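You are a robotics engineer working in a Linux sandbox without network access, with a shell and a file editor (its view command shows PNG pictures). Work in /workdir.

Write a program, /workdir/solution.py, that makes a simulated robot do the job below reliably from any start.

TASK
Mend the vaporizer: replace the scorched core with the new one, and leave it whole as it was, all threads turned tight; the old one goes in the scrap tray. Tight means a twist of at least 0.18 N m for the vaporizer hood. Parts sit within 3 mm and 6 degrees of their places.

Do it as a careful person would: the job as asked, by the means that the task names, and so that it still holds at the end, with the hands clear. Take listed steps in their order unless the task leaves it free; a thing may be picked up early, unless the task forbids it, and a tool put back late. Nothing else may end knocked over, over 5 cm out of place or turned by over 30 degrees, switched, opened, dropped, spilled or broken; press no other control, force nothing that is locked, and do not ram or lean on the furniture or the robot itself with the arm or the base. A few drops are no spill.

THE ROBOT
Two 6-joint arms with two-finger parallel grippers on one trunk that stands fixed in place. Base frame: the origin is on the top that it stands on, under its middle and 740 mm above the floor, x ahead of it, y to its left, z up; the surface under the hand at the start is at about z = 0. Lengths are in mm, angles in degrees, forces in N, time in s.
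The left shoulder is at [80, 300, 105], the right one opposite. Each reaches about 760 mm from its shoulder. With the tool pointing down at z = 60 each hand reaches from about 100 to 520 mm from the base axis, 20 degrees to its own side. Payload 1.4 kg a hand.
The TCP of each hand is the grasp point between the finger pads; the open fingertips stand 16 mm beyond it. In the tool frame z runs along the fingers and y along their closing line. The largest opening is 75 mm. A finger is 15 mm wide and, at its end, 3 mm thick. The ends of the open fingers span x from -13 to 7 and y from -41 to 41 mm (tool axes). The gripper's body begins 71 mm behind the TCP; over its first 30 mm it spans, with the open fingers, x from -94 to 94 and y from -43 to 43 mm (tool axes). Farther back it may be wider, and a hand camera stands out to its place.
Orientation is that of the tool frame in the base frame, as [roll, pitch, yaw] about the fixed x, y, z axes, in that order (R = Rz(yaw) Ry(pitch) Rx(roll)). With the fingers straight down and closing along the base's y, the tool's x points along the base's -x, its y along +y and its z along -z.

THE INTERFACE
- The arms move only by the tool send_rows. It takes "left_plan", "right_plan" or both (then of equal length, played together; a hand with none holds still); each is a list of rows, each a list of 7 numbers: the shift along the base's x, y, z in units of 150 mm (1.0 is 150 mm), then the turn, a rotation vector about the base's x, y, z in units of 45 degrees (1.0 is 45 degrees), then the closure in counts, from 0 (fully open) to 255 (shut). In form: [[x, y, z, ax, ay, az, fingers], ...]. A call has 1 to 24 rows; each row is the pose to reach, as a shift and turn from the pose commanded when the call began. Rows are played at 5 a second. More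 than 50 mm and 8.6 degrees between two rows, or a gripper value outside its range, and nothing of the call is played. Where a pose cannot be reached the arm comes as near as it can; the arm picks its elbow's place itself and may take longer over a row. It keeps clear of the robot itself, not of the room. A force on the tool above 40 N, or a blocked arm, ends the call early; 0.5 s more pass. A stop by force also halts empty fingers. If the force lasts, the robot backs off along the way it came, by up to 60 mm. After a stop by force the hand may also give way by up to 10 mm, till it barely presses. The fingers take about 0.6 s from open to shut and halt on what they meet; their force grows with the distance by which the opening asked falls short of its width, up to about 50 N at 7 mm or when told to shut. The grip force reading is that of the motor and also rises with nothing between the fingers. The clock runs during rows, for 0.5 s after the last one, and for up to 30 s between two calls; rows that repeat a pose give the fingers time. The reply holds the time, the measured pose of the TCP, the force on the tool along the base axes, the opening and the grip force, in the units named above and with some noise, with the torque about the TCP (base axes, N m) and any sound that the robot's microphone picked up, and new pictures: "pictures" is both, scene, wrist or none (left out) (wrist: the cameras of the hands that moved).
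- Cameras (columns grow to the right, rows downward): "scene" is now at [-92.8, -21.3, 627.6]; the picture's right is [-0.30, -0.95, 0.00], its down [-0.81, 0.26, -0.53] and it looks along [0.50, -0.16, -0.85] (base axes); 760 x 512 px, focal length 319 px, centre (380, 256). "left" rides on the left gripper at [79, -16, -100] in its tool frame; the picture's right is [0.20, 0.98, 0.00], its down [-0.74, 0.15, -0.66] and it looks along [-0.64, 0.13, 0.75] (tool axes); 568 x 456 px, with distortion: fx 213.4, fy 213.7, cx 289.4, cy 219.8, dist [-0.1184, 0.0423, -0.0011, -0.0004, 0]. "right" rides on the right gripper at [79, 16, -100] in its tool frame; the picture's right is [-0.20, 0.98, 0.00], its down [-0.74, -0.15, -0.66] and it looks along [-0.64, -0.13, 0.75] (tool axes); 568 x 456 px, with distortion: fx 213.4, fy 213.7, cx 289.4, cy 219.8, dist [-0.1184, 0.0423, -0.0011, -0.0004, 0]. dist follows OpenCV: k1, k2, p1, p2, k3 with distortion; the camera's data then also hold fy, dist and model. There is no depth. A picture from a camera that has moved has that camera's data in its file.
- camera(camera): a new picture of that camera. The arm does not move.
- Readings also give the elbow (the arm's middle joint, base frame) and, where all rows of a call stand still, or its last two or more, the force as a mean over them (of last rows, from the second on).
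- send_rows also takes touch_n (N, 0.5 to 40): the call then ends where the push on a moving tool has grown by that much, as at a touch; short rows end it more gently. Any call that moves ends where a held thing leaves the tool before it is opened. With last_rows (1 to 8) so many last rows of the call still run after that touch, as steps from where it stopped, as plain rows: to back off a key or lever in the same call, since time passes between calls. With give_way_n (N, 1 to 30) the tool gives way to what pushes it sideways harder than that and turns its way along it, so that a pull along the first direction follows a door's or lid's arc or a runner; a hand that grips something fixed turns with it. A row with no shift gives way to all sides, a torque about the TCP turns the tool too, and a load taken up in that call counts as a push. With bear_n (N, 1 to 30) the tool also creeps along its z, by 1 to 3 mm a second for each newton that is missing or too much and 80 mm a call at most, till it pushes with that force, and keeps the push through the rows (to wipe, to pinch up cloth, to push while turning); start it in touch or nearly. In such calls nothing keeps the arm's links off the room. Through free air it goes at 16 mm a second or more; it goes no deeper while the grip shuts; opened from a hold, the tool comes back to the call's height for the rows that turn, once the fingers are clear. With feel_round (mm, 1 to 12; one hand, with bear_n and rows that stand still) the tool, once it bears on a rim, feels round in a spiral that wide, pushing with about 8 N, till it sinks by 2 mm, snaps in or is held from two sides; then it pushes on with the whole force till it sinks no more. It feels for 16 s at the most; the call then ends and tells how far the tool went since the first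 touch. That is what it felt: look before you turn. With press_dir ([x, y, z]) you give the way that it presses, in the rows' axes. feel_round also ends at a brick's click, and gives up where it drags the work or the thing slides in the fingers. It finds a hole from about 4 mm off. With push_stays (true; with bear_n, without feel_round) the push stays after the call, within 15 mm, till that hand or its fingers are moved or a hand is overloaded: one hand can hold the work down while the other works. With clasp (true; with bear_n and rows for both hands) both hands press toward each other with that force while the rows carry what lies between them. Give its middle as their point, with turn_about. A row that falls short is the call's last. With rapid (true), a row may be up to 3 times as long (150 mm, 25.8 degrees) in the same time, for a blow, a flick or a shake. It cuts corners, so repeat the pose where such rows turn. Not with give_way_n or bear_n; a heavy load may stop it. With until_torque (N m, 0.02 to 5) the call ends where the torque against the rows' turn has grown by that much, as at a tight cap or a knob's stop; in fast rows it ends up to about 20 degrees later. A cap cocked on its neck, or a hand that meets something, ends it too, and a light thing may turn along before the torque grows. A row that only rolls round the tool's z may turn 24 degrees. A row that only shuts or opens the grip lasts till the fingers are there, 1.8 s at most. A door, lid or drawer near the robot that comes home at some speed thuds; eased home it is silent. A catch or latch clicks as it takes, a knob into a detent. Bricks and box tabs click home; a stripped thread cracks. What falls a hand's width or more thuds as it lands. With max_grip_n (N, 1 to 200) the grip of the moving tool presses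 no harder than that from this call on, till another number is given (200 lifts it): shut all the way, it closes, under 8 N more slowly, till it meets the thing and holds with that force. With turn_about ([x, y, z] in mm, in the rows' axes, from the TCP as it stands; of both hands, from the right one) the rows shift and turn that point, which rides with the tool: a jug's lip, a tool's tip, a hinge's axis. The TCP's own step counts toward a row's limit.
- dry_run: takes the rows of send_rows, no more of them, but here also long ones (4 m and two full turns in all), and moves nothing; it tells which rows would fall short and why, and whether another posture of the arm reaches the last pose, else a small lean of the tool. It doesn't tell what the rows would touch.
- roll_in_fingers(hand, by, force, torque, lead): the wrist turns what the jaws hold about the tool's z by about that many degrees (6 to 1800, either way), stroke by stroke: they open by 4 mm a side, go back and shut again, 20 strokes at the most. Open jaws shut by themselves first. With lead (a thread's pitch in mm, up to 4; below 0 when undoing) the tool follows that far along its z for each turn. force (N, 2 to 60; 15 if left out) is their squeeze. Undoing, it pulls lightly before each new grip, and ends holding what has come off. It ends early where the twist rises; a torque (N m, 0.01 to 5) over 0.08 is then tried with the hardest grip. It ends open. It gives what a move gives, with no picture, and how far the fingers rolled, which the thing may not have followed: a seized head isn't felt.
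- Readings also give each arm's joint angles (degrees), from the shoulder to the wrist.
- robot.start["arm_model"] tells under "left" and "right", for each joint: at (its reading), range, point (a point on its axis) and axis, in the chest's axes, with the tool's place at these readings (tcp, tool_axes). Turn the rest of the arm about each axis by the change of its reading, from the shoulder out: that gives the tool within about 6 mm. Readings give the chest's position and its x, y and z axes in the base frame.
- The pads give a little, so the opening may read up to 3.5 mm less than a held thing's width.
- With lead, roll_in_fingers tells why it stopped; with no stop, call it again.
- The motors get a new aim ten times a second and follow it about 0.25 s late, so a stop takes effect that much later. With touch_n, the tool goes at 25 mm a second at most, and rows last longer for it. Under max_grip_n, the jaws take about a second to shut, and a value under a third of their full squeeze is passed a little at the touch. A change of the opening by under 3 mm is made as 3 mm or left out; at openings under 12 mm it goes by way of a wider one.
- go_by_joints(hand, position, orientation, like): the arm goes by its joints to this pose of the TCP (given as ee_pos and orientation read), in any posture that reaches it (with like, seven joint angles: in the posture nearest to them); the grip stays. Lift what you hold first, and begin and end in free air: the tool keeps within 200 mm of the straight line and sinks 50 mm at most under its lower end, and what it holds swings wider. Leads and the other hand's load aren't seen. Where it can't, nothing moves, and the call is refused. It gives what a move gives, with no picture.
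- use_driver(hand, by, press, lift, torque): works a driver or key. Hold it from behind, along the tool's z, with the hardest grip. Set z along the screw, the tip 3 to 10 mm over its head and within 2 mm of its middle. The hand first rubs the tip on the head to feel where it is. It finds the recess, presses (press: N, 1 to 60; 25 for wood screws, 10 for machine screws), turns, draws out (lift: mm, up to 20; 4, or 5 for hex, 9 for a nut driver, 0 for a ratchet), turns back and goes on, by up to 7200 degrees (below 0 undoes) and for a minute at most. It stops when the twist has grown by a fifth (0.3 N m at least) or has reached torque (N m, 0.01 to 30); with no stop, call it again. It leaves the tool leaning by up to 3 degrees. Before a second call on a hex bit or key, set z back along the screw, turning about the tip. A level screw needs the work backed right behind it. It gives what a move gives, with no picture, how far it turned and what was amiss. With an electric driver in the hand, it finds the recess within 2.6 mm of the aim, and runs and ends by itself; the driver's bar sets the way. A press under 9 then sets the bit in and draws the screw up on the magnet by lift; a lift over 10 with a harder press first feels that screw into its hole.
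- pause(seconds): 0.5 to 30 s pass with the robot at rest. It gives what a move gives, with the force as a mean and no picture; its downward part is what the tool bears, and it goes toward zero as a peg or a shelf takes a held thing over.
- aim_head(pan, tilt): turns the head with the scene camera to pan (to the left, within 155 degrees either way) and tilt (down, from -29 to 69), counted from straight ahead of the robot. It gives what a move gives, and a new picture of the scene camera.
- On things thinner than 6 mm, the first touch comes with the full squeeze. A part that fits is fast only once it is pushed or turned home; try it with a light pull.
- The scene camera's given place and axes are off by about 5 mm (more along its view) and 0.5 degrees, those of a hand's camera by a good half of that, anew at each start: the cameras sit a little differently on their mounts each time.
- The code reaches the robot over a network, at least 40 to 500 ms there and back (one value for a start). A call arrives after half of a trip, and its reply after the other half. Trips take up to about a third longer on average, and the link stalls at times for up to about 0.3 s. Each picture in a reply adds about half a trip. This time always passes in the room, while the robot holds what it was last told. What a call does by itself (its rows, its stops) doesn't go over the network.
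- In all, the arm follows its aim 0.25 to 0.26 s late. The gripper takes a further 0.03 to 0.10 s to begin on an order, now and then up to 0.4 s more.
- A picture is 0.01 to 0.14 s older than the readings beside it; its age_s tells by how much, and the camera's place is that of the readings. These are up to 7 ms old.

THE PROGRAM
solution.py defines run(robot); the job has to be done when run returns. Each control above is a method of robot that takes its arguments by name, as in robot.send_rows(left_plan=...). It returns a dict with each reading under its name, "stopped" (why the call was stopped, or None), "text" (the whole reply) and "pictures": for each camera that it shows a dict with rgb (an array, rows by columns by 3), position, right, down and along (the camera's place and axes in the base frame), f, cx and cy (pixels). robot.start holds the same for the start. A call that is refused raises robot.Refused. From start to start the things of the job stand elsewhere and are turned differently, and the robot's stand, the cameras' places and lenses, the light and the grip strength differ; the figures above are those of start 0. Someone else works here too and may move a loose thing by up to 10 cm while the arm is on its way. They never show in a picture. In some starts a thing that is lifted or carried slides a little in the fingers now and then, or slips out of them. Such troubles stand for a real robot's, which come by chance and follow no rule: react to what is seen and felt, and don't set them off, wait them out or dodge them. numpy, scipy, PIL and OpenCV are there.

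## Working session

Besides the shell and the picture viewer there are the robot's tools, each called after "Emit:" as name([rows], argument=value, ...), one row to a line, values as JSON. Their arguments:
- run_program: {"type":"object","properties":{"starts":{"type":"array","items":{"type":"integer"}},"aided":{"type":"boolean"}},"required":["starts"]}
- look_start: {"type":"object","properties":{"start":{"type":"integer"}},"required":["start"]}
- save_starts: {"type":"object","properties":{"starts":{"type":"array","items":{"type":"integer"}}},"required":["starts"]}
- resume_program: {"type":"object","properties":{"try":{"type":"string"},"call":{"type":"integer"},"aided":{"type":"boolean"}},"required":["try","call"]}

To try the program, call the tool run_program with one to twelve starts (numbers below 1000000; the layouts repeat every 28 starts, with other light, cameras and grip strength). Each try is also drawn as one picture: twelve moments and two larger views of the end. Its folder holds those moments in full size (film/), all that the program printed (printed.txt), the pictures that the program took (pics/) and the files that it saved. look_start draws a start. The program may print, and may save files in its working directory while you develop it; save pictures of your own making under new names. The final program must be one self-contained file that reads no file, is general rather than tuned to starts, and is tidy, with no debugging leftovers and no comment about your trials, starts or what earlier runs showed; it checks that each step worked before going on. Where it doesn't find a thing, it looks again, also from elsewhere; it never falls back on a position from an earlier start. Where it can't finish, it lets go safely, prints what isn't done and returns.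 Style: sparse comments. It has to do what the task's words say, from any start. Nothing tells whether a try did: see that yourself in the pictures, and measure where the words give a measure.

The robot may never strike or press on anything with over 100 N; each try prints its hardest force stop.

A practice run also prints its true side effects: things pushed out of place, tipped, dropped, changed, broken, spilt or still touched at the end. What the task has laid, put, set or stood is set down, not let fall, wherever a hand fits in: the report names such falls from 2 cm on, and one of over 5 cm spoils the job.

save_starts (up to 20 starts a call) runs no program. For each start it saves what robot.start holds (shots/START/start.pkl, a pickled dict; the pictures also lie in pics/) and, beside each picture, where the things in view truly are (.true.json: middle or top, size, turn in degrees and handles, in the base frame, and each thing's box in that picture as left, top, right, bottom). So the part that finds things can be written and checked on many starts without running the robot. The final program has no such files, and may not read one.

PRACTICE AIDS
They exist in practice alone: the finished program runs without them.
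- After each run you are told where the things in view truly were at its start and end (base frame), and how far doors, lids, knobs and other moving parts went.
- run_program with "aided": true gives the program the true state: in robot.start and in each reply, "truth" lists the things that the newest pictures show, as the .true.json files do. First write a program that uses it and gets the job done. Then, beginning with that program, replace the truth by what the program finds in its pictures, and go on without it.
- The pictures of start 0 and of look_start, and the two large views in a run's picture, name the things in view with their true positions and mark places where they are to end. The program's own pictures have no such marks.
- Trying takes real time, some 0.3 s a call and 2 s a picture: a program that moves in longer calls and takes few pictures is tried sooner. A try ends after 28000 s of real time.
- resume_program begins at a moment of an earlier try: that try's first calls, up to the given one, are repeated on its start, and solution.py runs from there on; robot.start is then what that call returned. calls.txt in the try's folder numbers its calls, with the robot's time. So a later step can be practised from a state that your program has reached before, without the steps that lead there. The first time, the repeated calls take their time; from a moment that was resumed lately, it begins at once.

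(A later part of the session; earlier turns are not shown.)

```bash
cd /workdir/dev; cat vis.py shapes.py
```

```text
import cv2
from scipy.spatial import ConvexHull
from kin import *  #DEV

# The usual tone of each surface, and how much it varies.
COLOURS = {
    'table': ((5., -.15, -.13), (.35, .09, .09)), 'wood': ((4.3, .35, -.45), (.5, .1, .18)),
    'plate': ((5., .01, -.07), (.6, .09, .09)), 'teal': ((4.15, -1.35, -.08), (.6, .25, .09)),
    'black': ((3.9, -.06, -.04), (.5, .1, .1)), 'ceramic': ((5.33, -.01, -.06), (.35, .09, .09)),
    'steel': ((4.75, -.03, -.07), (.7, .1, .09)), 'red': ((4.54, .73, -.92), (.4, .09, .2)),
    'gold': ((4.47, .19, -1.1), (.6, .09, .3)), 'scorch': ((4.16, .33, -.55), (.6, .09, .16)),
    'tray': ((4.4, 1.05, -.22), (.4, .2, .12)), 'hand': ((4.2, -.05, -.03), (.4, .09, .09)),
    'blind': ((4.2, -.05, -.03), (.6, .09, .09)), 'room': ((5.1, -.06, -.06), (.3, .3, .3)),
}
STUFF = {name: i for i, name in enumerate(COLOURS)}
TONES, VARIES = np.array(list(COLOURS.values())).transpose(1, 0, 2)


def tone(rgb):
    """Log brightness and two log colour ratios."""
    x = np.log(np.asarray(rgb, np.float32) + 20)
    return np.stack([x.mean(-1), x[..., 0] - x[..., 1], x[..., 2] - x[..., 1]], -1)


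def unit(v):
    return v / (norm(v, axis=-1, keepdims=True) + 1e-12)


def box_distance(beyond):
    return norm(beyond.clip(0), axis=1) + beyond.max(1).clip(None, 0)


class Lathe:
    """A solid of revolution: (radius, height, surface up to the next point) round its section."""

    def __init__(self, *profile):
        self.rz = np.array([p[:2] for p in profile], float)
        self.stuff = np.array([STUFF[p[2]] for p in profile[:-1]])
        self.radius, self.height = self.rz.max(0)

    def distance(self, p):
        return box_distance(np.c_[norm(p[:, :2], axis=1) - self.radius, np.maximum(-p[:, 2], p[:, 2] - self.height)])

    def hit(self, o, d):
        (r0, z0), (r1, z1) = self.rz[:-1].T[:, :, None], self.rz[1:].T[:, :, None]
        dd, od, oo = (d[:, :2] ** 2).sum(1), d[:, :2] @ o[:2], o[:2] @ o[:2]
        with np.errstate(all='ignore'):
            t = (z0 - o[2]) / d[:, 2]
            r = np.sqrt(oo + 2 * od * t + dd * t * t)
            best = np.where((z0 == z1) & ((r - r0) * (r - r1) <= 0) & (t > 0), t, np.inf)
            k = (r1 - r0) / (z1 - z0)
            u, v = r0 + k * (o[2] - z0), k * d[:, 2]
            a, b = dd - v * v, od - u * v
            root = np.sqrt(b * b - a * (oo - u * u))
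            for t in ((-b - root) / a, (-b + root) / a):
                z = o[2] + t * d[:, 2]
                best = np.where(((z - z0) * (z - z1) < 0) & (t > 0) & (t < best), t, best)
        face = best.argmin(0)
        return best.min(0), face, self.stuff[face]

    def outline(self, eye, step):
        pts, tans = [], []
        for r, z in np.unique(self.rz[self.rz[:, 0] > 1], axis=0):
            a = np.linspace(0, 2 * np.pi, max(8, int(2 * np.pi * r / step)), endpoint=False)
            pts.append(np.c_[r * np.cos(a), r * np.sin(a), z + 0 * a])
            tans.append(np.c_[-np.sin(a), np.cos(a), 0 * a])
        far, toward = np.hypot(*eye[:2]) + 1e-6, np.arctan2(eye[1], eye[0])
        for (r0, z0), (r1, z1) in zip(self.rz, self.rz[1:]):
            c = 2 if z0 == z1 else (r0 + (r1 - r0) / (z1 - z0) * (eye[2] - z0)) / far
            if abs(c) < 1:
                n = int(np.hypot(r1 - r0, z1 - z0) / step) + 1
                for a in toward + np.arccos(c) * np.array([1, -1]):
                    p, q = (np.array([r * np.cos(a), r * np.sin(a), z]) for r, z in ((r0, z0), (r1, z1)))
                    pts.append(p + np.outer((np.arange(n) + .5) / n, q - p))
                    tans.append(np.tile(unit(q - p), (n, 1)))
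        return np.vstack(pts), np.vstack(tans)


class Convex:
    def __init__(self, corners, stuff):
        self.hull, self.stuff = ConvexHull(corners), STUFF[stuff]
        self.planes = self.hull.equations

    def hit(self, o, d):
        slope = self.planes[:, :3] @ d.T
        with np.errstate(all='ignore'):
            t = -(self.planes[:, :3] @ o + self.planes[:, 3])[:, None] / slope
        enter, leave = np.where(slope < 0, t, -np.inf).max(0), np.where(slope >= 0, t, np.inf).min(0)
        return np.where((enter < leave) & (enter > 0), enter, np.inf), np.zeros(len(d), int), np.full(len(d), self.stuff)

    def edges(self, eye):
        front = self.planes[:, :3] @ eye + self.planes[:, 3] > 0
        return [self.hull.points[np.delete(self.hull.simplices[i], k)]
                for i, k in zip(*np.nonzero(front[:, None] & ~front[self.hull.neighbors]))]

    def outline(self, eye, step):
        pts, tans = [np.zeros((0, 3))], [np.zeros((0, 3))]
        for p, q in self.edges(eye):
            n = int(norm(q - p) / step / 1.5) + 1
            pts.append(p + np.outer((np.arange(n) + .5) / n, q - p))
            tans.append(np.tile(unit(q - p), (n, 1)))
        return np.vstack(pts), np.vstack(tans)


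class Slab(Convex):
    """A box about the z axis whose edges are rounded."""

    def __init__(self, half_x, half_y, low, high, bevel, stuff):
        self.middle, self.bevel, self.stuff = np.array([0, 0, (low + high) / 2]), bevel, STUFF[stuff]
        self.half = np.array([half_x, half_y, (high - low) / 2]) - bevel
        n = np.mgrid[-2:3, -2:3, -2:3].reshape(3, -1).T
        n = unit(n[(np.abs(n).max(1) == 2) & (np.abs(n).min(1) != 1)].astype(float))
        self.planes = np.c_[n, -(np.abs(n) @ self.half + bevel + n @ self.middle)]

    def distance(self, p):
        return box_distance(np.abs(p - self.middle) - self.half) - self.bevel

    def edges(self, eye):
        out = []
        for k in range(3):
            across = [i for i in range(3) if i != k]
            for sign in np.array([[1, 1], [1, -1], [-1, 1], [-1, -1]]):
                corner = self.middle[across] + sign * self.half[across]
                v = eye[across] - corner
                for way in (1, -1):
                    a = np.arctan2(v[1], v[0]) + way * np.arccos(min(1, self.bevel / np.hypot(*v)))
                    n = np.array([np.cos(a), np.sin(a)])
                    if (n * sign >= 0).all():
                        ends = np.zeros((2, 3))
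                        ends[:, across] = corner + self.bevel * n
                        ends[:, k] = self.middle[k] + self.half[k] * np.array([-1, 1])
                        out.append(ends)
        return out


class Picture:
    def __init__(self, data):
        self.rgb = np.asarray(data['rgb'], np.float32)
        self.f = np.array([data['f'], data.get('fy', data['f'])])
        self.c = np.array([data['cx'], data['cy']]) - .5
        self.dist = np.asarray(data.get('dist', np.zeros(5)), float)
        axes = Rot.from_matrix(np.c_[data['right'], data['down'], data['along']]).as_matrix()
        self.pose = pose(data['position'], axes)
        self.size = np.array(self.rgb.shape[1::-1])
        self.ground, self.hand = 'table', []

    def bend(self, xy):
        k1, k2, p1, p2, k3 = self.dist
        x, y = xy[..., 0], xy[..., 1]
        r = x * x + y * y
        skew = np.stack([2 * p1 * x * y + p2 * (r + 2 * x * x), p1 * (r + 2 * y * y) + 2 * p2 * x * y], -1)
        return (1 + r * (k1 + r * (k2 + r * k3)))[..., None], skew

    def project(self, pts):
        p = apply(inv(self.pose), pts)
        xy = np.clip(p[..., :2] / np.maximum(p[..., 2:], 1e-3), -20, 20)
        gain, skew = self.bend(xy)
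        return (xy * gain + skew) * self.f + self.c

    def rays(self, uv):
        xy = seen = (np.asarray(uv, float) - self.c) / self.f
        for _ in range(10):
            gain, skew = self.bend(xy)
            xy = (seen - skew) / gain
        return unit(np.concatenate([xy, np.ones_like(xy[..., :1])], -1)) @ self.pose[:3, :3].T

    def on_level(self, uv, z):
        d, eye = self.rays(uv), self.pose[:3, 3]
        return eye + d * (z - eye[2]) / np.minimum(d[..., 2:], -1e-3)

    def inside(self, uv, margin=3):
        return ((uv > margin) & (uv < self.size - 1 - margin)).all(-1)

    def sample(self, uv, image=None):
        uv = np.asarray(uv, np.float32)
        return cv2.remap(self.rgb if image is None else image, uv[..., 0], uv[..., 1], cv2.INTER_CUBIC,
                         borderMode=cv2.BORDER_REPLICATE)

    def cast(self, uv, bodies):
        """Distance, body, face and surface that each pixel should show."""
        d, eye = self.rays(uv), self.pose[:3, 3]
        depth, which = np.full(len(d), 1e5), np.full(len(d), -1)
        face, stuff = np.zeros(len(d), int), np.full(len(d), STUFF[self.ground])
        for i, (shape, t) in enumerate(bodies):
            far, f, s = shape.hit(apply(inv(t), eye), d @ inv(t)[:3, :3].T)
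            near = far < depth
            depth[near], which[near], face[near], stuff[near] = far[near], i, f[near], s[near]
        return depth, which, face, stuff

    def contour(self, bodies, others, spacing=2.5):
        """Visible edge points of the bodies: place, pixel, normal and the surfaces on both sides."""
        eye, pts, tans = self.pose[:3, 3], [], []
        for shape, t in bodies:
            p, d = shape.outline(apply(inv(t), eye), spacing * norm(t[:3, 3] - eye) / self.f[0])
            pts.append(apply(t, p))
            tans.append(d @ t[:3, :3].T)
        pts, tans = np.vstack(pts), np.vstack(tans)
        uv = self.project(pts)
        keep = self.inside(uv)
        pts, tans, uv = pts[keep], tans[keep], uv[keep]
        normal = unit(self.project(pts + .05 * tans) - uv)[:, ::-1] * [1, -1]
        depth, which, face, stuff = (x.reshape(2, -1) for x in
                                     self.cast(np.vstack([uv - 1.2 * normal, uv + 1.2 * normal]), bodies + others))
        keep = (which[0] != which[1]) | (face[0] != face[1])
        keep &= (stuff != STUFF['blind']).all(0) & ((which < len(bodies)) | (stuff != STUFF['hand'])).all(0)
        keep &= (stuff != STUFF['hand']).any(0)
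        keep[keep] = self.cast(uv[keep], bodies + others)[0] > norm(pts[keep] - eye, axis=1) - 2.5
        return pts[keep], uv[keep], normal[keep], stuff.T[keep]

    def edge_profiles(self, uv, normal, stuff, reach):
        """Along each normal, in half pixels: edge strength, and how well the colours beside it suit."""
        s = np.arange(-2 * reach - 4, 2 * reach + 5) / 2
        line = uv[:, None] + s[:, None] * normal[:, None]
        side = (normal[:, ::-1] * [1, -1])[:, None]
        rgb = (self.sample(line - side) + self.sample(line) + self.sample(line + side)).clip(0, 765) / 3
        step = norm(rgb[:, 6:-2] + rgb[:, 5:-3] - rgb[:, 3:-5] - rgb[:, 2:-6], axis=2) / 3
        t = tone(rgb)
        seen = t[:, 8:] - t[:, :-8]
        want = (TONES[stuff[:, 1]] - TONES[stuff[:, 0]])[:, None]
        scale = np.hypot(VARIES[stuff[:, 0]], VARIES[stuff[:, 1]])[:, None]
        seen, want = seen / scale, want / scale
        power = (want ** 2).sum(2)
        share = ((seen * want).sum(2) / (power + 1e-6)).clip(.6, 1.5)
        miss = ((seen - share[..., None] * want) ** 2).sum(2) / (1 + .03 * power)
        return step, np.exp(-miss / 2), 3 + .03 * rgb[:, 4:-4].mean(2)

    def fit(self, bodies, others, pivot, spread, search=True):
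        """Moves the bodies as one until their edges lie on those of the picture.

        spread: how far they may be off, as shifts and turns about the pivot (six numbers, or a 6 x k matrix).
        Gives the motion, the share of the edges that were found and the information about the six numbers.
        """
        basis = np.asarray(spread, float)
        basis = np.diag(basis)[:, basis > 0] if basis.ndim == 1 else basis
        x, rng = np.zeros(basis.shape[1]), np.random.default_rng(0)
        motion, found, info = np.eye(4), 0., np.zeros((6, 6))
        for wide in ((1., .25, 0, 0) if search else (0, 0)):
            pts, uv, normal, stuff = self.contour([(s, motion @ t) for s, t in bodies], others, 3.5 if wide else 2.5)
            if len(pts) < 12:
                return motion, 0., np.zeros((6, 6))
            shift = np.stack([((self.project(pts + .01 * e) - uv) * normal).sum(1) / .01 for e in np.eye(3)], 1)
            full = np.c_[shift, np.radians(np.cross(pts - apply(motion, pivot), shift))]
            jac = full @ basis
            reach = int(min(60, 4 + 3 * wide * norm(jac, axis=1).max()))
            step, suits, floor = self.edge_profiles(uv, normal, stuff, reach)
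            peak = np.zeros_like(step, bool)
            peak[:, 1:-1] = (step[:, 1:-1] >= step[:, :-2]) & (step[:, 1:-1] > step[:, 2:])
            merit = peak * suits * step ** 2 / (step ** 2 + floor ** 2)
            merit *= np.sqrt(step / (cv2.dilate(step, np.ones((1, 13))) + 1e-6))
            dx = best_shift(merit, jac, x, wide, rng) if wide else np.zeros_like(x)
            row, col = np.nonzero(merit > .03)
            a, b, c = step[row, col - 1], step[row, col], step[row, col + 1]
            at, worth = (col + .5 * (a - c) / (a - 2 * b + c)) / 2 - reach, merit[row, col]
            for width in (1.3, 1., .8, .7, .6, .6):
                off = at - jac[row] @ dx
                w = worth * np.exp(-.5 * (off / width) ** 2)
                total = np.bincount(row, w, len(pts))
                w = w / (total[row] + .15) * EDGE_WEIGHT
                h = (jac[row].T * w) @ jac[row]
                dx = dx + np.linalg.solve(h + np.eye(len(x)), jac[row].T @ (w * off) - x - dx)
            x = x + dx
            motion = moved(pose(pivot), basis @ x) @ pose(-np.asarray(pivot))
            plain = np.where(stuff[:, 0] != stuff[:, 1], 1, .2)
            found, info = (total > .2) @ plain / plain.sum(), (full[row].T * w) @ full[row]
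        self.last = pts[row], normal[row], uv[row] + normal[row] * at[:, None], w, stuff[row]  #DEV
        return motion, found, info


EDGE_WEIGHT = .5


def best_shift(merit, jac, x, wide, rng):
    """Random search, from coarse to fine, for the motion that puts most edge points on an edge."""
    rows, middle = np.arange(len(jac))[:, None], merit.shape[1] // 2
    pixels = np.sqrt((jac ** 2).sum(1).mean())
    seeds, radius = np.zeros((1, len(x))), 1.3 * wide
    while True:
        width = max(.8, .22 * radius * pixels)
        half = int(4 * width) + 1
        padded = np.pad(merit, ((0, 0), (half, half)))
        soft = np.max([padded[:, i:i + merit.shape[1]] * np.exp(-.5 * ((i - half) / 2 / width) ** 2)
                       for i in range(2 * half + 1)], 0)
        soft[:, [0, -1]] = 0
        tries = np.vstack([seeds, seeds[rng.integers(len(seeds), size=250 * len(x))]
                           + radius * rng.standard_normal((250 * len(x), len(x)))])
        cols = np.rint(2 * jac @ tries.T + middle).astype(int).clip(0, merit.shape[1] - 1)
        score = soft[rows, cols].mean(0) - .004 * ((x + tries) ** 2).sum(1)
        seeds = tries[np.argsort(-score)[:20]]
        if radius * pixels < 1.2:
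            return seeds[0]
        radius *= .55
from vis import *  #DEV


def box(xs, ys, zs, stuff):
    return Convex([[x, y, z] for x in xs for y in ys for z in zs], stuff)


class HandShape:
    """The gripper as its own camera sees it, in the tool frame."""

    def __init__(self, side):
        self.near = near = 1 if side == 'right' else -1
        blade = np.array([[6.3, 0, 14.3], [6.3, 2.7, 14.3], [-7, 0, 13.4], [-7, 2, 13.4], [-71.4, 3.4, -60],
                          [7, 0, -60], [7, 16.7, -60], [-50, 6, -60]])
        self.parts = [(Lathe((28.5, -200, 'hand'), (28.5, -85)), -44, 0),
                      (box((-85, -20), (-70, 70), (-55, -90), 'blind'), 0, 0),
                      (box((-30, 7), (-25 * near, 38 * near), (-62, -85), 'blind'), 0, -near),
                      (box((-60, 7), (0, 30 * near), (-67, -75), 'blind'), 0, near)]
        for s, y, z in ((near, 25.3, -55.1), (-near, 23.1, -49.4)):
            back = np.array([[6.3, 1, 3.9], [-8, 1, 3.9], [6.4, y, z], [6.4, y, -65.8], [6.4, 3, -65.8],
                             [-45, y, -68], [-45, 3, -68]])
            self.parts += [(Convex(v * [1, s, 1], 'hand'), 0, s) for v in (blade, back)]

    def bodies(self, tool, width):
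        return [(shape, tool @ pose([x, s * width / 2, 0])) for shape, x, s in self.parts]

    def balls(self, width):
        """Spheres (x, y, z, radius) that roughly fill the hand."""
        finger = np.array([[3, 1.5, 12, 4], [-5, 1.5, 12, 4], [2, 3, 0, 5], [-14, 2, 0, 5], [0, 5, -15, 7], [-26, 3, -15, 6],
                           [-3, 9, -32, 10], [-38, 4, -32, 8], [-6, 12, -54, 14], [-32, 8, -54, 14], [-60, 4, -54, 9],
                           [-20, 10, -75, 16], [-55, 8, -75, 15]], float)
        finger[:, 1] += width / 2
        body = [[x, y, -80, 20] for x in (-14, -44, -72) for y in (-25, 0, 25)]
        body += [[-44, 0, -115, 32], [-44, 0, -160, 40], [10, 5 * self.near, -125, 14], [45, 10 * self.near, -120, 14],
                 [85, 17 * self.near, -107, 29]]
        return np.vstack([finger, finger * [1, -1, 1, 1], body])


def lathe(stuff, *profile):
    return Lathe(*[(*p, stuff)[:3] for p in profile])


def core(stuff):
    return lathe(stuff, (0, 0), (10.7, 0), (12, 1.8), (12, 12), (18.5, 12), (18.5, 23), (12, 23), (12, 39.2), (10.7, 41), (0, 41))


PLATE = 58.2
BASE = [Slab(70, 65, 1.8, 56.3, 9, 'wood'), Slab(62.1, 57.3, 56.3, 58.2, .2, 'plate'),
        lathe('steel', (21.2, 58.2), (21.2, 73.4), (19.7, 76.1), (14.3, 76.1), (12.8, 74.4), (12.8, 60), (0, 60))]
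TRAY = [Slab(65, 50, 0, 22, 3, 'tray')]
RING = lathe('red', (13.2, 0), (18.6, 0), (18.6, 10), (13.2, 10), (13.2, 0))
CHAMBER = lathe('steel', (0, 9), (13, 9), (13, 0), (18.6, 0), (18.6, 26.1, 'black'), (18.6, 31), (18.6, 34), (14, 34), (14, 14), (0, 14))
CAP = lathe('gold', (0, 0), (11, 0), (12.5, 2), (12.5, 6), (18.5, 6), (18.5, 14.6), (17.1, 16.1), (0, 16.1))
HOOD = lathe('teal', (0, 80), (22, 80), (22, 0), (27, 0), (27, 29.7, 'black'), (27.1, 60.9), (27, 80.4), (21.6, 89), (13, 96), (0, 96))
MOUTH = lathe('black', (0, 0), (6.7, 0), (6.7, 12, 'wood'), (13.3, 12, 'wood'), (13.3, 24.6, 'wood'), (8.1, 24.6), (6.4, 54), (0, 54))
```

```bash
cd /workdir/dev; for f in devhead.py devtail.py stub.py mk.sh show.sh crop.py util.py ed.py fake.py refit.py; do echo "### $f"; cat $f; done
```

```text
### devhead.py
def tr(a,*names):
    for t in a.reply.get("truth",[]):
        if any(n in t["name"] for n in names) and "centre" in t: print("      T",t["name"],t["centre"],t["yaw"],t["tilt"],t["foot_top_z"])
import pickle, contextlib, traceback, time, zlib
import numpy as np
np.set_printoptions(precision=2, suppress=True, linewidth=220)
LOG=[];TAG=[''];JOB=[];TRUTH={};FITS=[]
def thing(r,n):
    for t in r.get('truth',[]):
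        if t['name']==n: return t
def _truth(r):
    if r.get('pictures'):
        for t in r.get('truth',[]):
            o=TRUTH.get(t['name'])
            if o and 'centre' in t and t['name'] in('desk vaporizer','scrap tray','leaflet') and np.abs(np.subtract(o['centre'],t['centre'])).max()>4: print('MOVED',t['name'],o['centre'],t['centre'],o['yaw'],t['yaw'])
            TRUTH[t['name']]=t
def note(a):
    r=a.reply;_truth(r);j=JOB[0] if JOB else None
    LOG.append(dict(h=a.side, r=r, cmd=a.cmd, pose=a.pose, mount=a.mount, tag=TAG[0], held=j and j.held and j.held.name, things=j and {t.name:t.pose for t in j.bench.things},snap=j and snap(j)))
    extra=[l for l in r['text'].split('\n') if not l.startswith(('left_','right_','time','chest','head','left joints','right joints'))]
    print(len(LOG),TAG[0],a.pose[:3,3].round(1),'lag',gap(a.cmd,a.read)[[0,1,2,5]].round(1),'F',r[a.side+'_ft_force'],'Mz',a.twist,'w',a.width,r[a.side+'_finger_force'],*extra)
def note_scene(r):
    _truth(r);LOG.append(dict(h='scene',r=r,tag=TAG[0]));print(len(LOG),'scene')
def seen(th,at,found,pic,bodies,others,motion,*more):
    t=thing(LOG[-1]['r'],{'vaporizer':'desk vaporizer'}.get(th.name,th.name)) if LOG else None;c=apply(at,UP*th.height/2)
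    print('   fit',th.name,round(found,2),*more,c.round(1),'tilt',tilt_of(at).round(1),'moved',(c-th.centre).round(1) if th.pose is not None else '',*(('ERR',(c-t['centre']).round(1),'ttilt',t['tilt']) if t else ()))
    FITS.append(dict(name=th.name,call=len(LOG),at=at,found=found,truth=t,cam=pic.pose,hand=JOB[0].arm.pose,things={x.name:x.pose for x in JOB[0].bench.things}))
def snap(j):
    return zlib.compress(pickle.dumps(([{k:v for k,v in a.__dict__.items() if k not in('robot','chain','shape','reply')} for a in j.arms],j.arms.index(j.arm),j.held and j.held.name,(j.in_hand,j.hold and tuple(j.hold)),{t.name:(t.pose,t.carrier and t.carrier.name,t.doubt) for t in j.bench.things},j.bench.bare,j.bench.room.astype(np.int16))))
def restore(robot,run,call):
    start,L=pickle.load(open(f'/workdir/runs/{run}/log.pkl','rb'));l=L[call-1]
    class R: pass
    r=R();r.start=start;j=Job(r);j.robot=robot;JOB.append(j);by={t.name:t for t in j.bench.things};by[None]=None
    for x in [dict(r=start)]+L[:call]: _truth(x['r'])
    if l.get('snap'):
        arms,k,held,j.in_hand,things,j.bench.bare,room=pickle.loads(zlib.decompress(l['snap']));j.bench.room=room*1.
        if isinstance(j.in_hand,tuple): j.in_hand,j.hold=j.in_hand[0],j.in_hand[1] and Hold(*j.in_hand[1])
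        for a,d in zip(j.arms,arms): a.__dict__.update(d)
        j.arm,j.held=j.arms[k],by[held]
        for n,(p,c,d) in things.items(): by[n].pose,by[n].carrier,by[n].doubt=p,by[c],d
    for a in j.arms: a.robot=robot;a.reply=l['r']
    return j,l
### devtail.py
_run = run
def run(robot):
    _truth(robot.start)
    with open('out.txt','w') as f, contextlib.redirect_stdout(f):
        try: _run(robot)
        except Exception: traceback.print_exc(file=f)
    pickle.dump((robot.start,LOG),open('log.pkl','wb'));pickle.dump(FITS,open('fits.pkl','wb'))
    L=open('out.txt').readlines()
    print('cpu',round(time.process_time()),*[l.strip()[:100]+' |' for l in L if l.startswith(('MISHAP','MOVED','RETRY','WIGGLE'))][:6],L[-1][-160:])
### stub.py
def _search(self, th):
    name={'vaporizer':'desk vaporizer'}.get(th.name,th.name)
    t=thing(self.arm.reply,name)
    if t is None:
        self.scene(np.r_[self.arm.chain.foot*.7+[280,0],0]); t=thing(LOG[-1]['r'],name)
    if t is None and th.pose is None: t=TRUTH.get(name)
    if t is None or t['tilt']>10:
        for turn in (-40,0,40):
            self.travel(hand_pose(np.r_[self.arm.chain.foot,0]+turned(turn)@[220,0,240],turn,30),picture=True);t=thing(self.arm.reply,name) or t
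            self.scene(np.r_[self.arm.chain.foot*.7+[280,0],0]); t=thing(LOG[-1]['r'],name) or t
    if t is None: raise Trouble('not seen '+name)
    print('   SEARCH',t)
    if t['tilt']>10: raise Trouble('fallen '+name)
    p=pose([*t['centre'][:2],t['foot_top_z'][0]],turned(t['yaw']))
    if th.pose is None: th.pose=p
    else: self.bench.shift(th,p)
    th.doubt=6.
Handler.search=_search
### mk.sh
#!/bin/bash
# dev build: mk.sh main1.py [main2.py ...]
cd /workdir/dev; cat devhead.py kin.py vis.py shapes.py arm.py bench.py job.py "$@" devtail.py | grep -v 'import \*  #DEV' > ../solution.py; python3 -m py_compile ../solution.py
### show.sh
#!/bin/bash
# show.sh RUN [from] [n]
grep -v 'sight\|travel\|^  File\|^    [a-z~^ ]' /workdir/runs/$1/out.txt | sed 's/F \[[^]]*\] //; s/np.float64//g; s/  */ /g' | cut -c1-130 | awk -v a=${2:-1} '$1+0>=a && $1~/^[0-9]+$/{on=1} on' | head -${3:-60}
### crop.py
# crop.py half k RUN:call,call ...
from util import *
half,k=int(sys.argv[1]),float(sys.argv[2]);ims=[];lab=[]
for a in sys.argv[3:]:
    run,calls=a.split(':');s,L=load(run)
    for i in map(int,calls.split(',')):
        r=L[i-1]['r']
        for h,d in r['pictures'].items():
            p=Picture(d);ims.append(overlay(p,[],k=k,box=(apply(readT(r,h),[0,0,25]),half) if half and h!='scene' else None));lab.append(f'{run}:{i}')
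montage(ims,max(1,1500//max(i.shape[1] for i in ims)),labels=lab)
### util.py
import os;os.environ["OMP_NUM_THREADS"]="1";os.environ["OPENBLAS_NUM_THREADS"]="1"
import sys,pickle,glob,json,cv2,numpy as np
sys.path.insert(0,'/workdir/dev')
from kin import *
np.set_printoptions(precision=2,suppress=True,linewidth=200)
def load(name): return pickle.load(open(glob.glob(f'/workdir/runs/{name}/log.pkl')[0],'rb'))
def montage(ims,cols,path='/workdir/tmp/a.png',labels=None,scale=1):
    h=max(i.shape[0] for i in ims);w=max(i.shape[1] for i in ims);rows=-(-len(ims)//cols)
    o=np.zeros((rows*h,cols*w,3),np.uint8)
    for k,i in enumerate(ims):
        i=np.ascontiguousarray(i).copy()
        if i.ndim==2:i=np.dstack([i]*3)
        if labels: cv2.putText(i,str(labels[k]),(3,14),0,.5,(255,255,0),1,cv2.LINE_AA)
        o[k//cols*h:k//cols*h+i.shape[0],k%cols*w:k%cols*w+i.shape[1]]=i
    if scale!=1:o=cv2.resize(o,None,fx=scale,fy=scale,interpolation=cv2.INTER_AREA if scale<1 else cv2.INTER_CUBIC)
    cv2.imwrite(path,o[...,::-1])
def thing(r,n):
    for t in r['truth']:
        if t['name']==n: return t
def readT(r,h): return pose(r[h+'_ee_pos'], Rot.from_euler('xyz', r[h+'_orientation'], degrees=True).as_matrix())
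def overlay(pic,bodies,others=[],k=2,box=None,gamma=1):
    im=cv2.resize((255*(pic.rgb.clip(0,255)/255)**gamma).astype(np.uint8),None,fx=k,fy=k,interpolation=cv2.INTER_CUBIC)
    if bodies:
      pts,uv,n,st=pic.contour(bodies,others)
      for u in (uv+.5)*k-.5: cv2.circle(im,(int(u[0]*16),int(u[1]*16)),10,(255,0,255),-1,cv2.LINE_AA,4)
    if box is not None:
        c,h=box; c=pic.project(np.array(c,float)) if len(c)==3 else c
        im=cv2.getRectSubPix(im,(int(2*h*k),int(2*h*k)),(float(c[0]*k),float(c[1]*k)))
    return im[::-1,::-1] if pic.dist.any() else im
from shapes import *
HS={h:HandShape(h) for h in('left','right')}
def mount_of(r,h):
    p=Picture(r['pictures'][h]);p.pose=inv(readT(r,h))@p.pose;p.ground='room'
    m,f,_=p.fit(HS[h].bodies(pose(),r[h+'_width']),[],p.pose[:3,3],[2.5,2.5,2.5,.4,.4,.4])
    return inv(m)@p.pose
cv2.setNumThreads(0)
### ed.py
import re
def sub(path, old, new, count=1):
    path='/workdir/dev/'+path;s=open(path).read()
    assert old in s, (path, old)
    open(path,'w').write(s.replace(old,new,count))
def method(path, name, new):
    path='/workdir/dev/'+path;s=open(path).read()
    m=re.search(r'^    def %s\(.*?(?=^    def |^    @|^\S|\Z)'%name, s, re.S|re.M)
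    assert m, name
    body=m.group(0);tail=body[len(body.rstrip('\n')):]
    open(path,'w').write(s[:m.start()]+(new.strip('\n')+tail if new else '')+s[m.end():])
### fake.py
import sys,pickle,json,numpy as np
sys.path.insert(0,'/workdir')
import solution as S
class Fake:
    class Refused(Exception): pass
    def __init__(s,n):
        s.start=pickle.load(open(f'/workdir/shots/{n}/start.pkl','rb')); s.start['truth']=json.load(open(f'/workdir/shots/{n}/pics/000_scene.true.json'))['things']
        s.r=dict(s.start); s.r['text']=''
        s.T={h:S.pose(s.start[h+'_ee_pos'],S.Rot.from_euler('xyz',s.start[h+'_orientation'],degrees=True).as_matrix()) for h in('left','right')}
    def send_rows(s,**k):
        for h in s.T:
            if h+'_plan' in k:
                s.T[h]=T=S.moved(s.T[h],np.array(k[h+'_plan'][-1][:6])*[150,150,150,45,45,45]); q=S.Chain(h).ik(T)
                s.r=dict(s.r); s.r[h+'_ee_pos']=T[:3,3]; s.r[h+'_orientation']=S.Rot.from_matrix(T[:3,:3]).as_euler('xyz',degrees=True); s.r[h+'_joint angles']=np.insert(q,2,0)
        return s.r
for n in sys.argv[1:]: S.main(Fake(int(n)))
### refit.py
# refit.py RUN... : re-run the stored fits with the present vision code
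from util import *
from bench import *
def fits_of(run):
    s,L=load(run);F=pickle.load(open(f'/workdir/runs/{run}/fits.pkl','rb'))
    for f in F:
        l=L[f['call']-1]
        if l['h']=='scene' or l['h'] not in l['r']['pictures']: continue
        b=Bench();by={t.name:t for t in b.things}
        for n,p in f['things'].items(): by[n].pose=p
        b.cap.carrier=b.chamber;b.mouth.carrier=b.hood
        p=Picture(l['r']['pictures'][l['h']]);p.pose=f['cam'];p.hand=HS[l['h']].bodies(f['hand'],l['r'][l['h']+'_width'])
        yield f,l,b,by[f['name']],p
if __name__=='__main__':
    D={}
    for run in sys.argv[1:]:
        for f,l,b,th,p in fits_of(run):
            if f['found']<.2: continue
            S=np.diag([1,l['r'][l['h']+'_width']/37 if l['held']=='seal ring' and l['r'][l['h']+'_width']>15 else 1,1,1])
            m,fo,_=p.fit(th.bodies(th.pose@S)+b.bodies(b.group(th)[1:]),p.hand+b.bodies(b.others(*b.group(th))),th.centre,[2.5,2.5,2.5,2,2,0])
            D.setdefault((th.name,bool(l['held'])),[]).append((f['found'],fo))
    for k,v in D.items(): v=np.array(v);print(k,len(v),'was',v[:,0].mean().round(2),v[:,0].min().round(2),'now',v[:,1].mean().round(2),v[:,1].min().round(2))
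```

```bash
cd /workdir/dev; ./show.sh 024_start2 1 140
```

```text
1 [365.1 196.3 247.8] lag [-2.1 2. 3.3 0.3] Mz 0.0 w 74.9 0.0
2 [371.9 174.5 232.7] lag [ 1.5 -0.5 4. -0.1] Mz 0.06 w 74.9 0.0
3 [383.9 209. 233.1] lag [-1.2 -0.2 3.8 0.2] Mz -0.01 w 74.9 0.1
 SEARCH {'name': 'new core', 'centre': [259.0, 128.0, 20.0], 'size': [37.0, 37.0, 41.0], 'yaw': -161.0, 'tilt': 0, 'foot_top_z': [
 SEARCH {'name': 'scrap tray', 'centre': [348.0, -134.0, 11.0], 'size': [130.0, 100.0, 22.0], 'yaw': -134.0, 'tilt': 0, 'foot_top_
4 scene
5 hood>aside [401.8 183.8 229.5] lag [-0.7 0.4 2.8 -0. ] Mz -0.02 w 74.9 0.0
 fit vaporizer hood 0.81 [403.6 182.3 110. ] tilt 0.3 moved [-0.4 -0.1 0. ] ERR [0.6 1.3 0. ] ttilt 0
 plan vaporizer hood 1.3 (20, (-19.0), (10.0), array([380., 358., 0.]))
6 hood>aside [398.8 181.9 137.9] lag [-0.2 -0.1 -1.4 0.3] Mz -0.05 w 74.9 0.1
7 hood>aside [400.3 183.2 140.1] lag [ 0.4 -0.7 0.2 0.1] Mz 0.03 w 74.9 0.1
 sweep [(-65.27467270077716), (64.72532729922284)]
8 hood>aside [403.6 187.8 140.5] lag [-1.4 1.2 1. 0.4] Mz 0.03 w 74.9 0.0
 fit vaporizer hood 0.75 [403.6 182.8 110.5] tilt 0.3 moved [0. 0.3 0.5] ERR [0.6 1.8 0.5] ttilt 0
9 hood>aside [403.3 187.6 140.6] lag [-2.4 1.1 1. 0. ] Mz 0.06 w 53.8 42.2
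10 hood>aside [400.1 178.3 141.6] lag [-2.1 -1.6 0.5 -0.9] Mz -0.09 w 53.8 41.6
11 hood>aside [400.2 178.1 141.6] lag [-1.8 -1.4 0.5 -0.6] Mz -0.05 w 73.6 0.1
12 hood>aside [403. 186.7 142.2] lag [-1.2 0.8 1.2 0.3] Mz 0.03 w 73.6 0.1
 fit vaporizer hood 0.75 [403.4 183. 111.7] tilt 0.3 moved [-0. 0.3 0.2] ERR [0.4 2. 0.7] ttilt 0
13 hood>aside [403. 186.3 142.5] lag [-1.3 0.5 1.6 0.2] Mz -0.02 w 53.4 40.6
14 hood>aside [400.7 178.8 143.9] lag [-1.4 -1.3 1.7 -0.7] Mz -0.06 w 53.4 40.5
15 hood>aside [400.5 179. 143.1] lag [-1.4 -0.6 0.9 -0.4] Mz -0.03 w 74.2 0.1
16 hood>aside [402.7 185.9 143.2] lag [-1.5 -0.2 0.6 0.2] Mz 0.01 w 74.2 0.1
 fit vaporizer hood 0.75 [403.6 182.9 112.7] tilt 0.3 moved [ 0.1 0.3 -0.4] ERR [0.6 1.9 0.7] ttilt 0
17 hood>aside [403.2 185.9 143.2] lag [-1. -0.2 0.8 0.1] Mz 0.01 w 53.1 31.0
18 hood>aside [401.1 178.7 144.2] lag [-1.1 -1.3 0.8 -0.5] Mz -0.03 w 53.1 30.7
19 hood>aside [401. 178.5 144.2] lag [-1.2 -1.5 0.8 -0.5] Mz -0.02 w 74.2 0.0
20 hood>aside [403.3 185.7 143.9] lag [-0.8 0.1 0.8 -0. ] Mz -0.02 w 74.2 0.1
 fit vaporizer hood 0.72 [403.6 182.8 113.7] tilt 0.4 moved [0.1 0.3 0.1] ERR [0.6 1.8 0.7] ttilt 0
21 hood>aside [403.3 186.1 143.4] lag [-0.8 0.3 0.1 -0.1] Mz 0.01 w 53.1 32.0
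22 hood>aside [401.3 179.5 144.8] lag [-0.8 -0.2 0.7 -0.2] Mz 0.03 w 53.1 31.3
23 hood>aside [401. 179. 144.8] lag [-1.1 -0.7 0.7 -0.2] Mz -0.02 w 74.2 0.0
24 hood>aside [401.9 186. 145. ] lag [-2.1 0.4 0.3 0.3] Mz -0.02 w 74.2 0.1
 fit vaporizer hood 0.75 [403.5 182.9 114.7] tilt 0.3 moved [ 0.1 0.3 -0.4] ERR [0.5 1.9 0.7] ttilt 0
25 hood>aside [403.1 185.8 145.2] lag [-0.8 0.2 0.3 0.3] Mz 0.0 w 53.4 31.7
26 hood>aside [401. 179. 146.1] lag [-1. -0.9 1. -0.6] Mz -0.07 w 53.4 31.8
27 hood>aside [401.1 179.2 146.1] lag [-0.9 -0.6 1. -0.6] Mz -0.02 w 74.6 0.0
28 hood>aside [402.2 186.2 146.7] lag [-1.9 0.4 1.4 0.2] Mz 0.02 w 74.6 0.0
 fit vaporizer hood 0.78 [403.3 182.9 116. ] tilt 0.3 moved [0.1 0.4 0.3] ERR [0.3 1.9 1. ] ttilt 0
29 hood>aside [402.9 186.7 146.6] lag [-1.1 0.8 1.3 0.3] Mz -0.02 w 53.8 32.3
30 hood>aside [400.6 179.7 147.9] lag [-1.2 -0. 1.4 -1.2] Mz -0.08 w 53.8 31.4
31 hood>aside [399.5 179.8 146.9] lag [-2.3 0.1 0.4 -0.5] Mz 0.01 w 73.6 0.1
32 hood>aside [403.4 186.3 147.7] lag [-0.4 0.8 0.9 -0. ] Mz 0.01 w 73.6 0.0
 fit vaporizer hood 0.77 [403.5 183. 117. ] tilt 0.4 moved [ 0.2 0.3 -0.3] ERR [0.5 2. 1. ] ttilt 0
33 hood>aside [403.1 185.8 147.8] lag [-0.7 0.3 0.9 -0. ] Mz -0.01 w 53.1 31.6
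34 hood>aside [401.2 179.5 148.9] lag [-0.6 -0.6 1.4 -0.7] Mz -0.04 w 53.1 30.9
35 hood>aside [401.6 179.5 149. ] lag [-0.2 -0.6 1.5 -0.2] Mz -0.02 w 74.2 0.1
36 hood>aside [401.9 186. 148.1] lag [-1.9 0.3 0.4 0.2] Mz 0.01 w 74.2 0.2
 fit vaporizer hood 0.75 [403.2 182.9 118.2] tilt 0.3 moved [0.1 0.4 0.1] ERR [0.2 1.9 1.2] ttilt 0
37 hood>aside [403. 185.8 147.8] lag [-0.9 0.1 0.2 0.2] Mz 0.0 w 53.1 31.8
38 hood>aside [401.2 179.3 149.1] lag [-0.4 -0.5 0.6 -0.3] Mz -0.06 w 52.8 31.4
39 hood>aside [401.2 178.7 149.6] lag [-0.1 0.2 -9.1 0.5] Mz -0.03 w 52.8 30.7
40 hood>aside [400.6 178.6 149. ] lag [ 0.9 -0.8 0.6 -0. ] Mz 0.0 w 52.8 30.6
41 hood>aside [399.4 179. 147.1] lag [-0.2 -0.1 -1.3 0. ] Mz 0.02 w 73.9 0.1
42 hood>aside [402.2 186.3 149.2] lag [-1.5 0.5 0.3 0. ] Mz 0.0 w 73.9 0.0
 fit vaporizer hood 0.74 [403.3 183.1 119.4] tilt 0.4 moved [ 0.2 0.4 -0. ] ERR [0.3 2.1 1.4] ttilt 0
43 hood>aside [402.7 185.5 149.4] lag [-0.9 -0.2 0.4 0.1] Mz -0.01 w 53.4 31.9
44 hood>aside [400.8 179.5 150. ] lag [-0.8 -0.6 1.3 -0.4] Mz -0.05 w 53.4 32.1
45 hood>aside [399.4 179.4 155.3] lag [-1.8 0.6 -4.5 -0. ] Mz -0.01 w 53.4 32.5
46 hood>aside [399.9 183.1 150.5] lag [ 1. -0.4 -9.2 0.5] Mz 0.06 w 53.4 32.2
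MOVED desk vaporizer [403.0, 181.0, 38.0] [400.0, 183.0, 70.0] -105.0 -105.0
47 hood>aside [399.1 183.7 184.7] lag [ -2.3 0.3 -44.7 0.2] Mz 0.02 w 53.4 31.8
 SEARCH {'name': 'desk vaporizer', 'centre': [400.0, 183.0, 70.0], 'size': [140.0, 130.0, 76.0], 'yaw': -105.0, 'tilt': 1, 'foot_t
MISHAP the vaporizer is not where it was
MOVED desk vaporizer [400.0, 183.0, 70.0] [400.0, 183.0, 38.0] -105.0 -105.0
48 hood>aside [400.8 183. 227.5] lag [-0.1 -0.6 -1.7 0.1] Mz -0.01 w 59.5 0.2 heard: thud
49 hood>aside [400.1 183.1 259.2] lag [-1.3 0.3 1.7 0. ] Mz -0.01 w 59.5 0.0
 SEARCH {'name': 'vaporizer hood', 'centre': [400.0, 183.0, 118.0], 'size': [54.0, 54.0, 96.0], 'yaw': -82.0, 'tilt': 0, 'foot_top
50 hood>aside [395.3 184.6 238.9] lag [-3. 0.6 3. 0.1] Mz -0.04 w 59.5 0.1
 SEARCH {'name': 'desk vaporizer', 'centre': [400.0, 183.0, 38.0], 'size': [140.0, 130.0, 76.0], 'yaw': -105.0, 'tilt': 0, 'foot_t
MISHAP the vaporizer is not where it was
51 hood>aside [395.4 184.6 239. ] lag [-2.9 0.8 3.1 0.1] Mz 0.01 w 59.5 0.0
52 hood>aside [395.3 184.8 269.7] lag [-0.6 0.5 0.6 0. ] Mz 0.01 w 59.5 0.1
53 hood>aside [396.7 184.4 238.4] lag [-1.2 1.2 2.5 0.3] Mz -0.04 w 59.5 0.1
 fit vaporizer hood 0.51 [399.5 183.4 119. ] tilt 0.2 moved [-0.5 0.4 0. ] ERR [-0.5 0.4 1. ] ttilt 0
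 plan vaporizer hood 1.1 (20, (-19.0), (10.0), array([380., 358., 0.]))
54 hood>aside [396.6 184.3 238.7] lag [-1.3 1.2 2.6 0.3] Mz 0.03 w 74.6 0.0
55 hood>aside [396.5 184.3 146.3] lag [ 1.1 -0.3 -1.9 -0.2] Mz -0.04 w 74.6 0.1
 sweep [(0.09849395023206853), (0.09849395023206853)]
Traceback (most recent call last):
<run_path>.Trouble: there is no room to turn the hood
```

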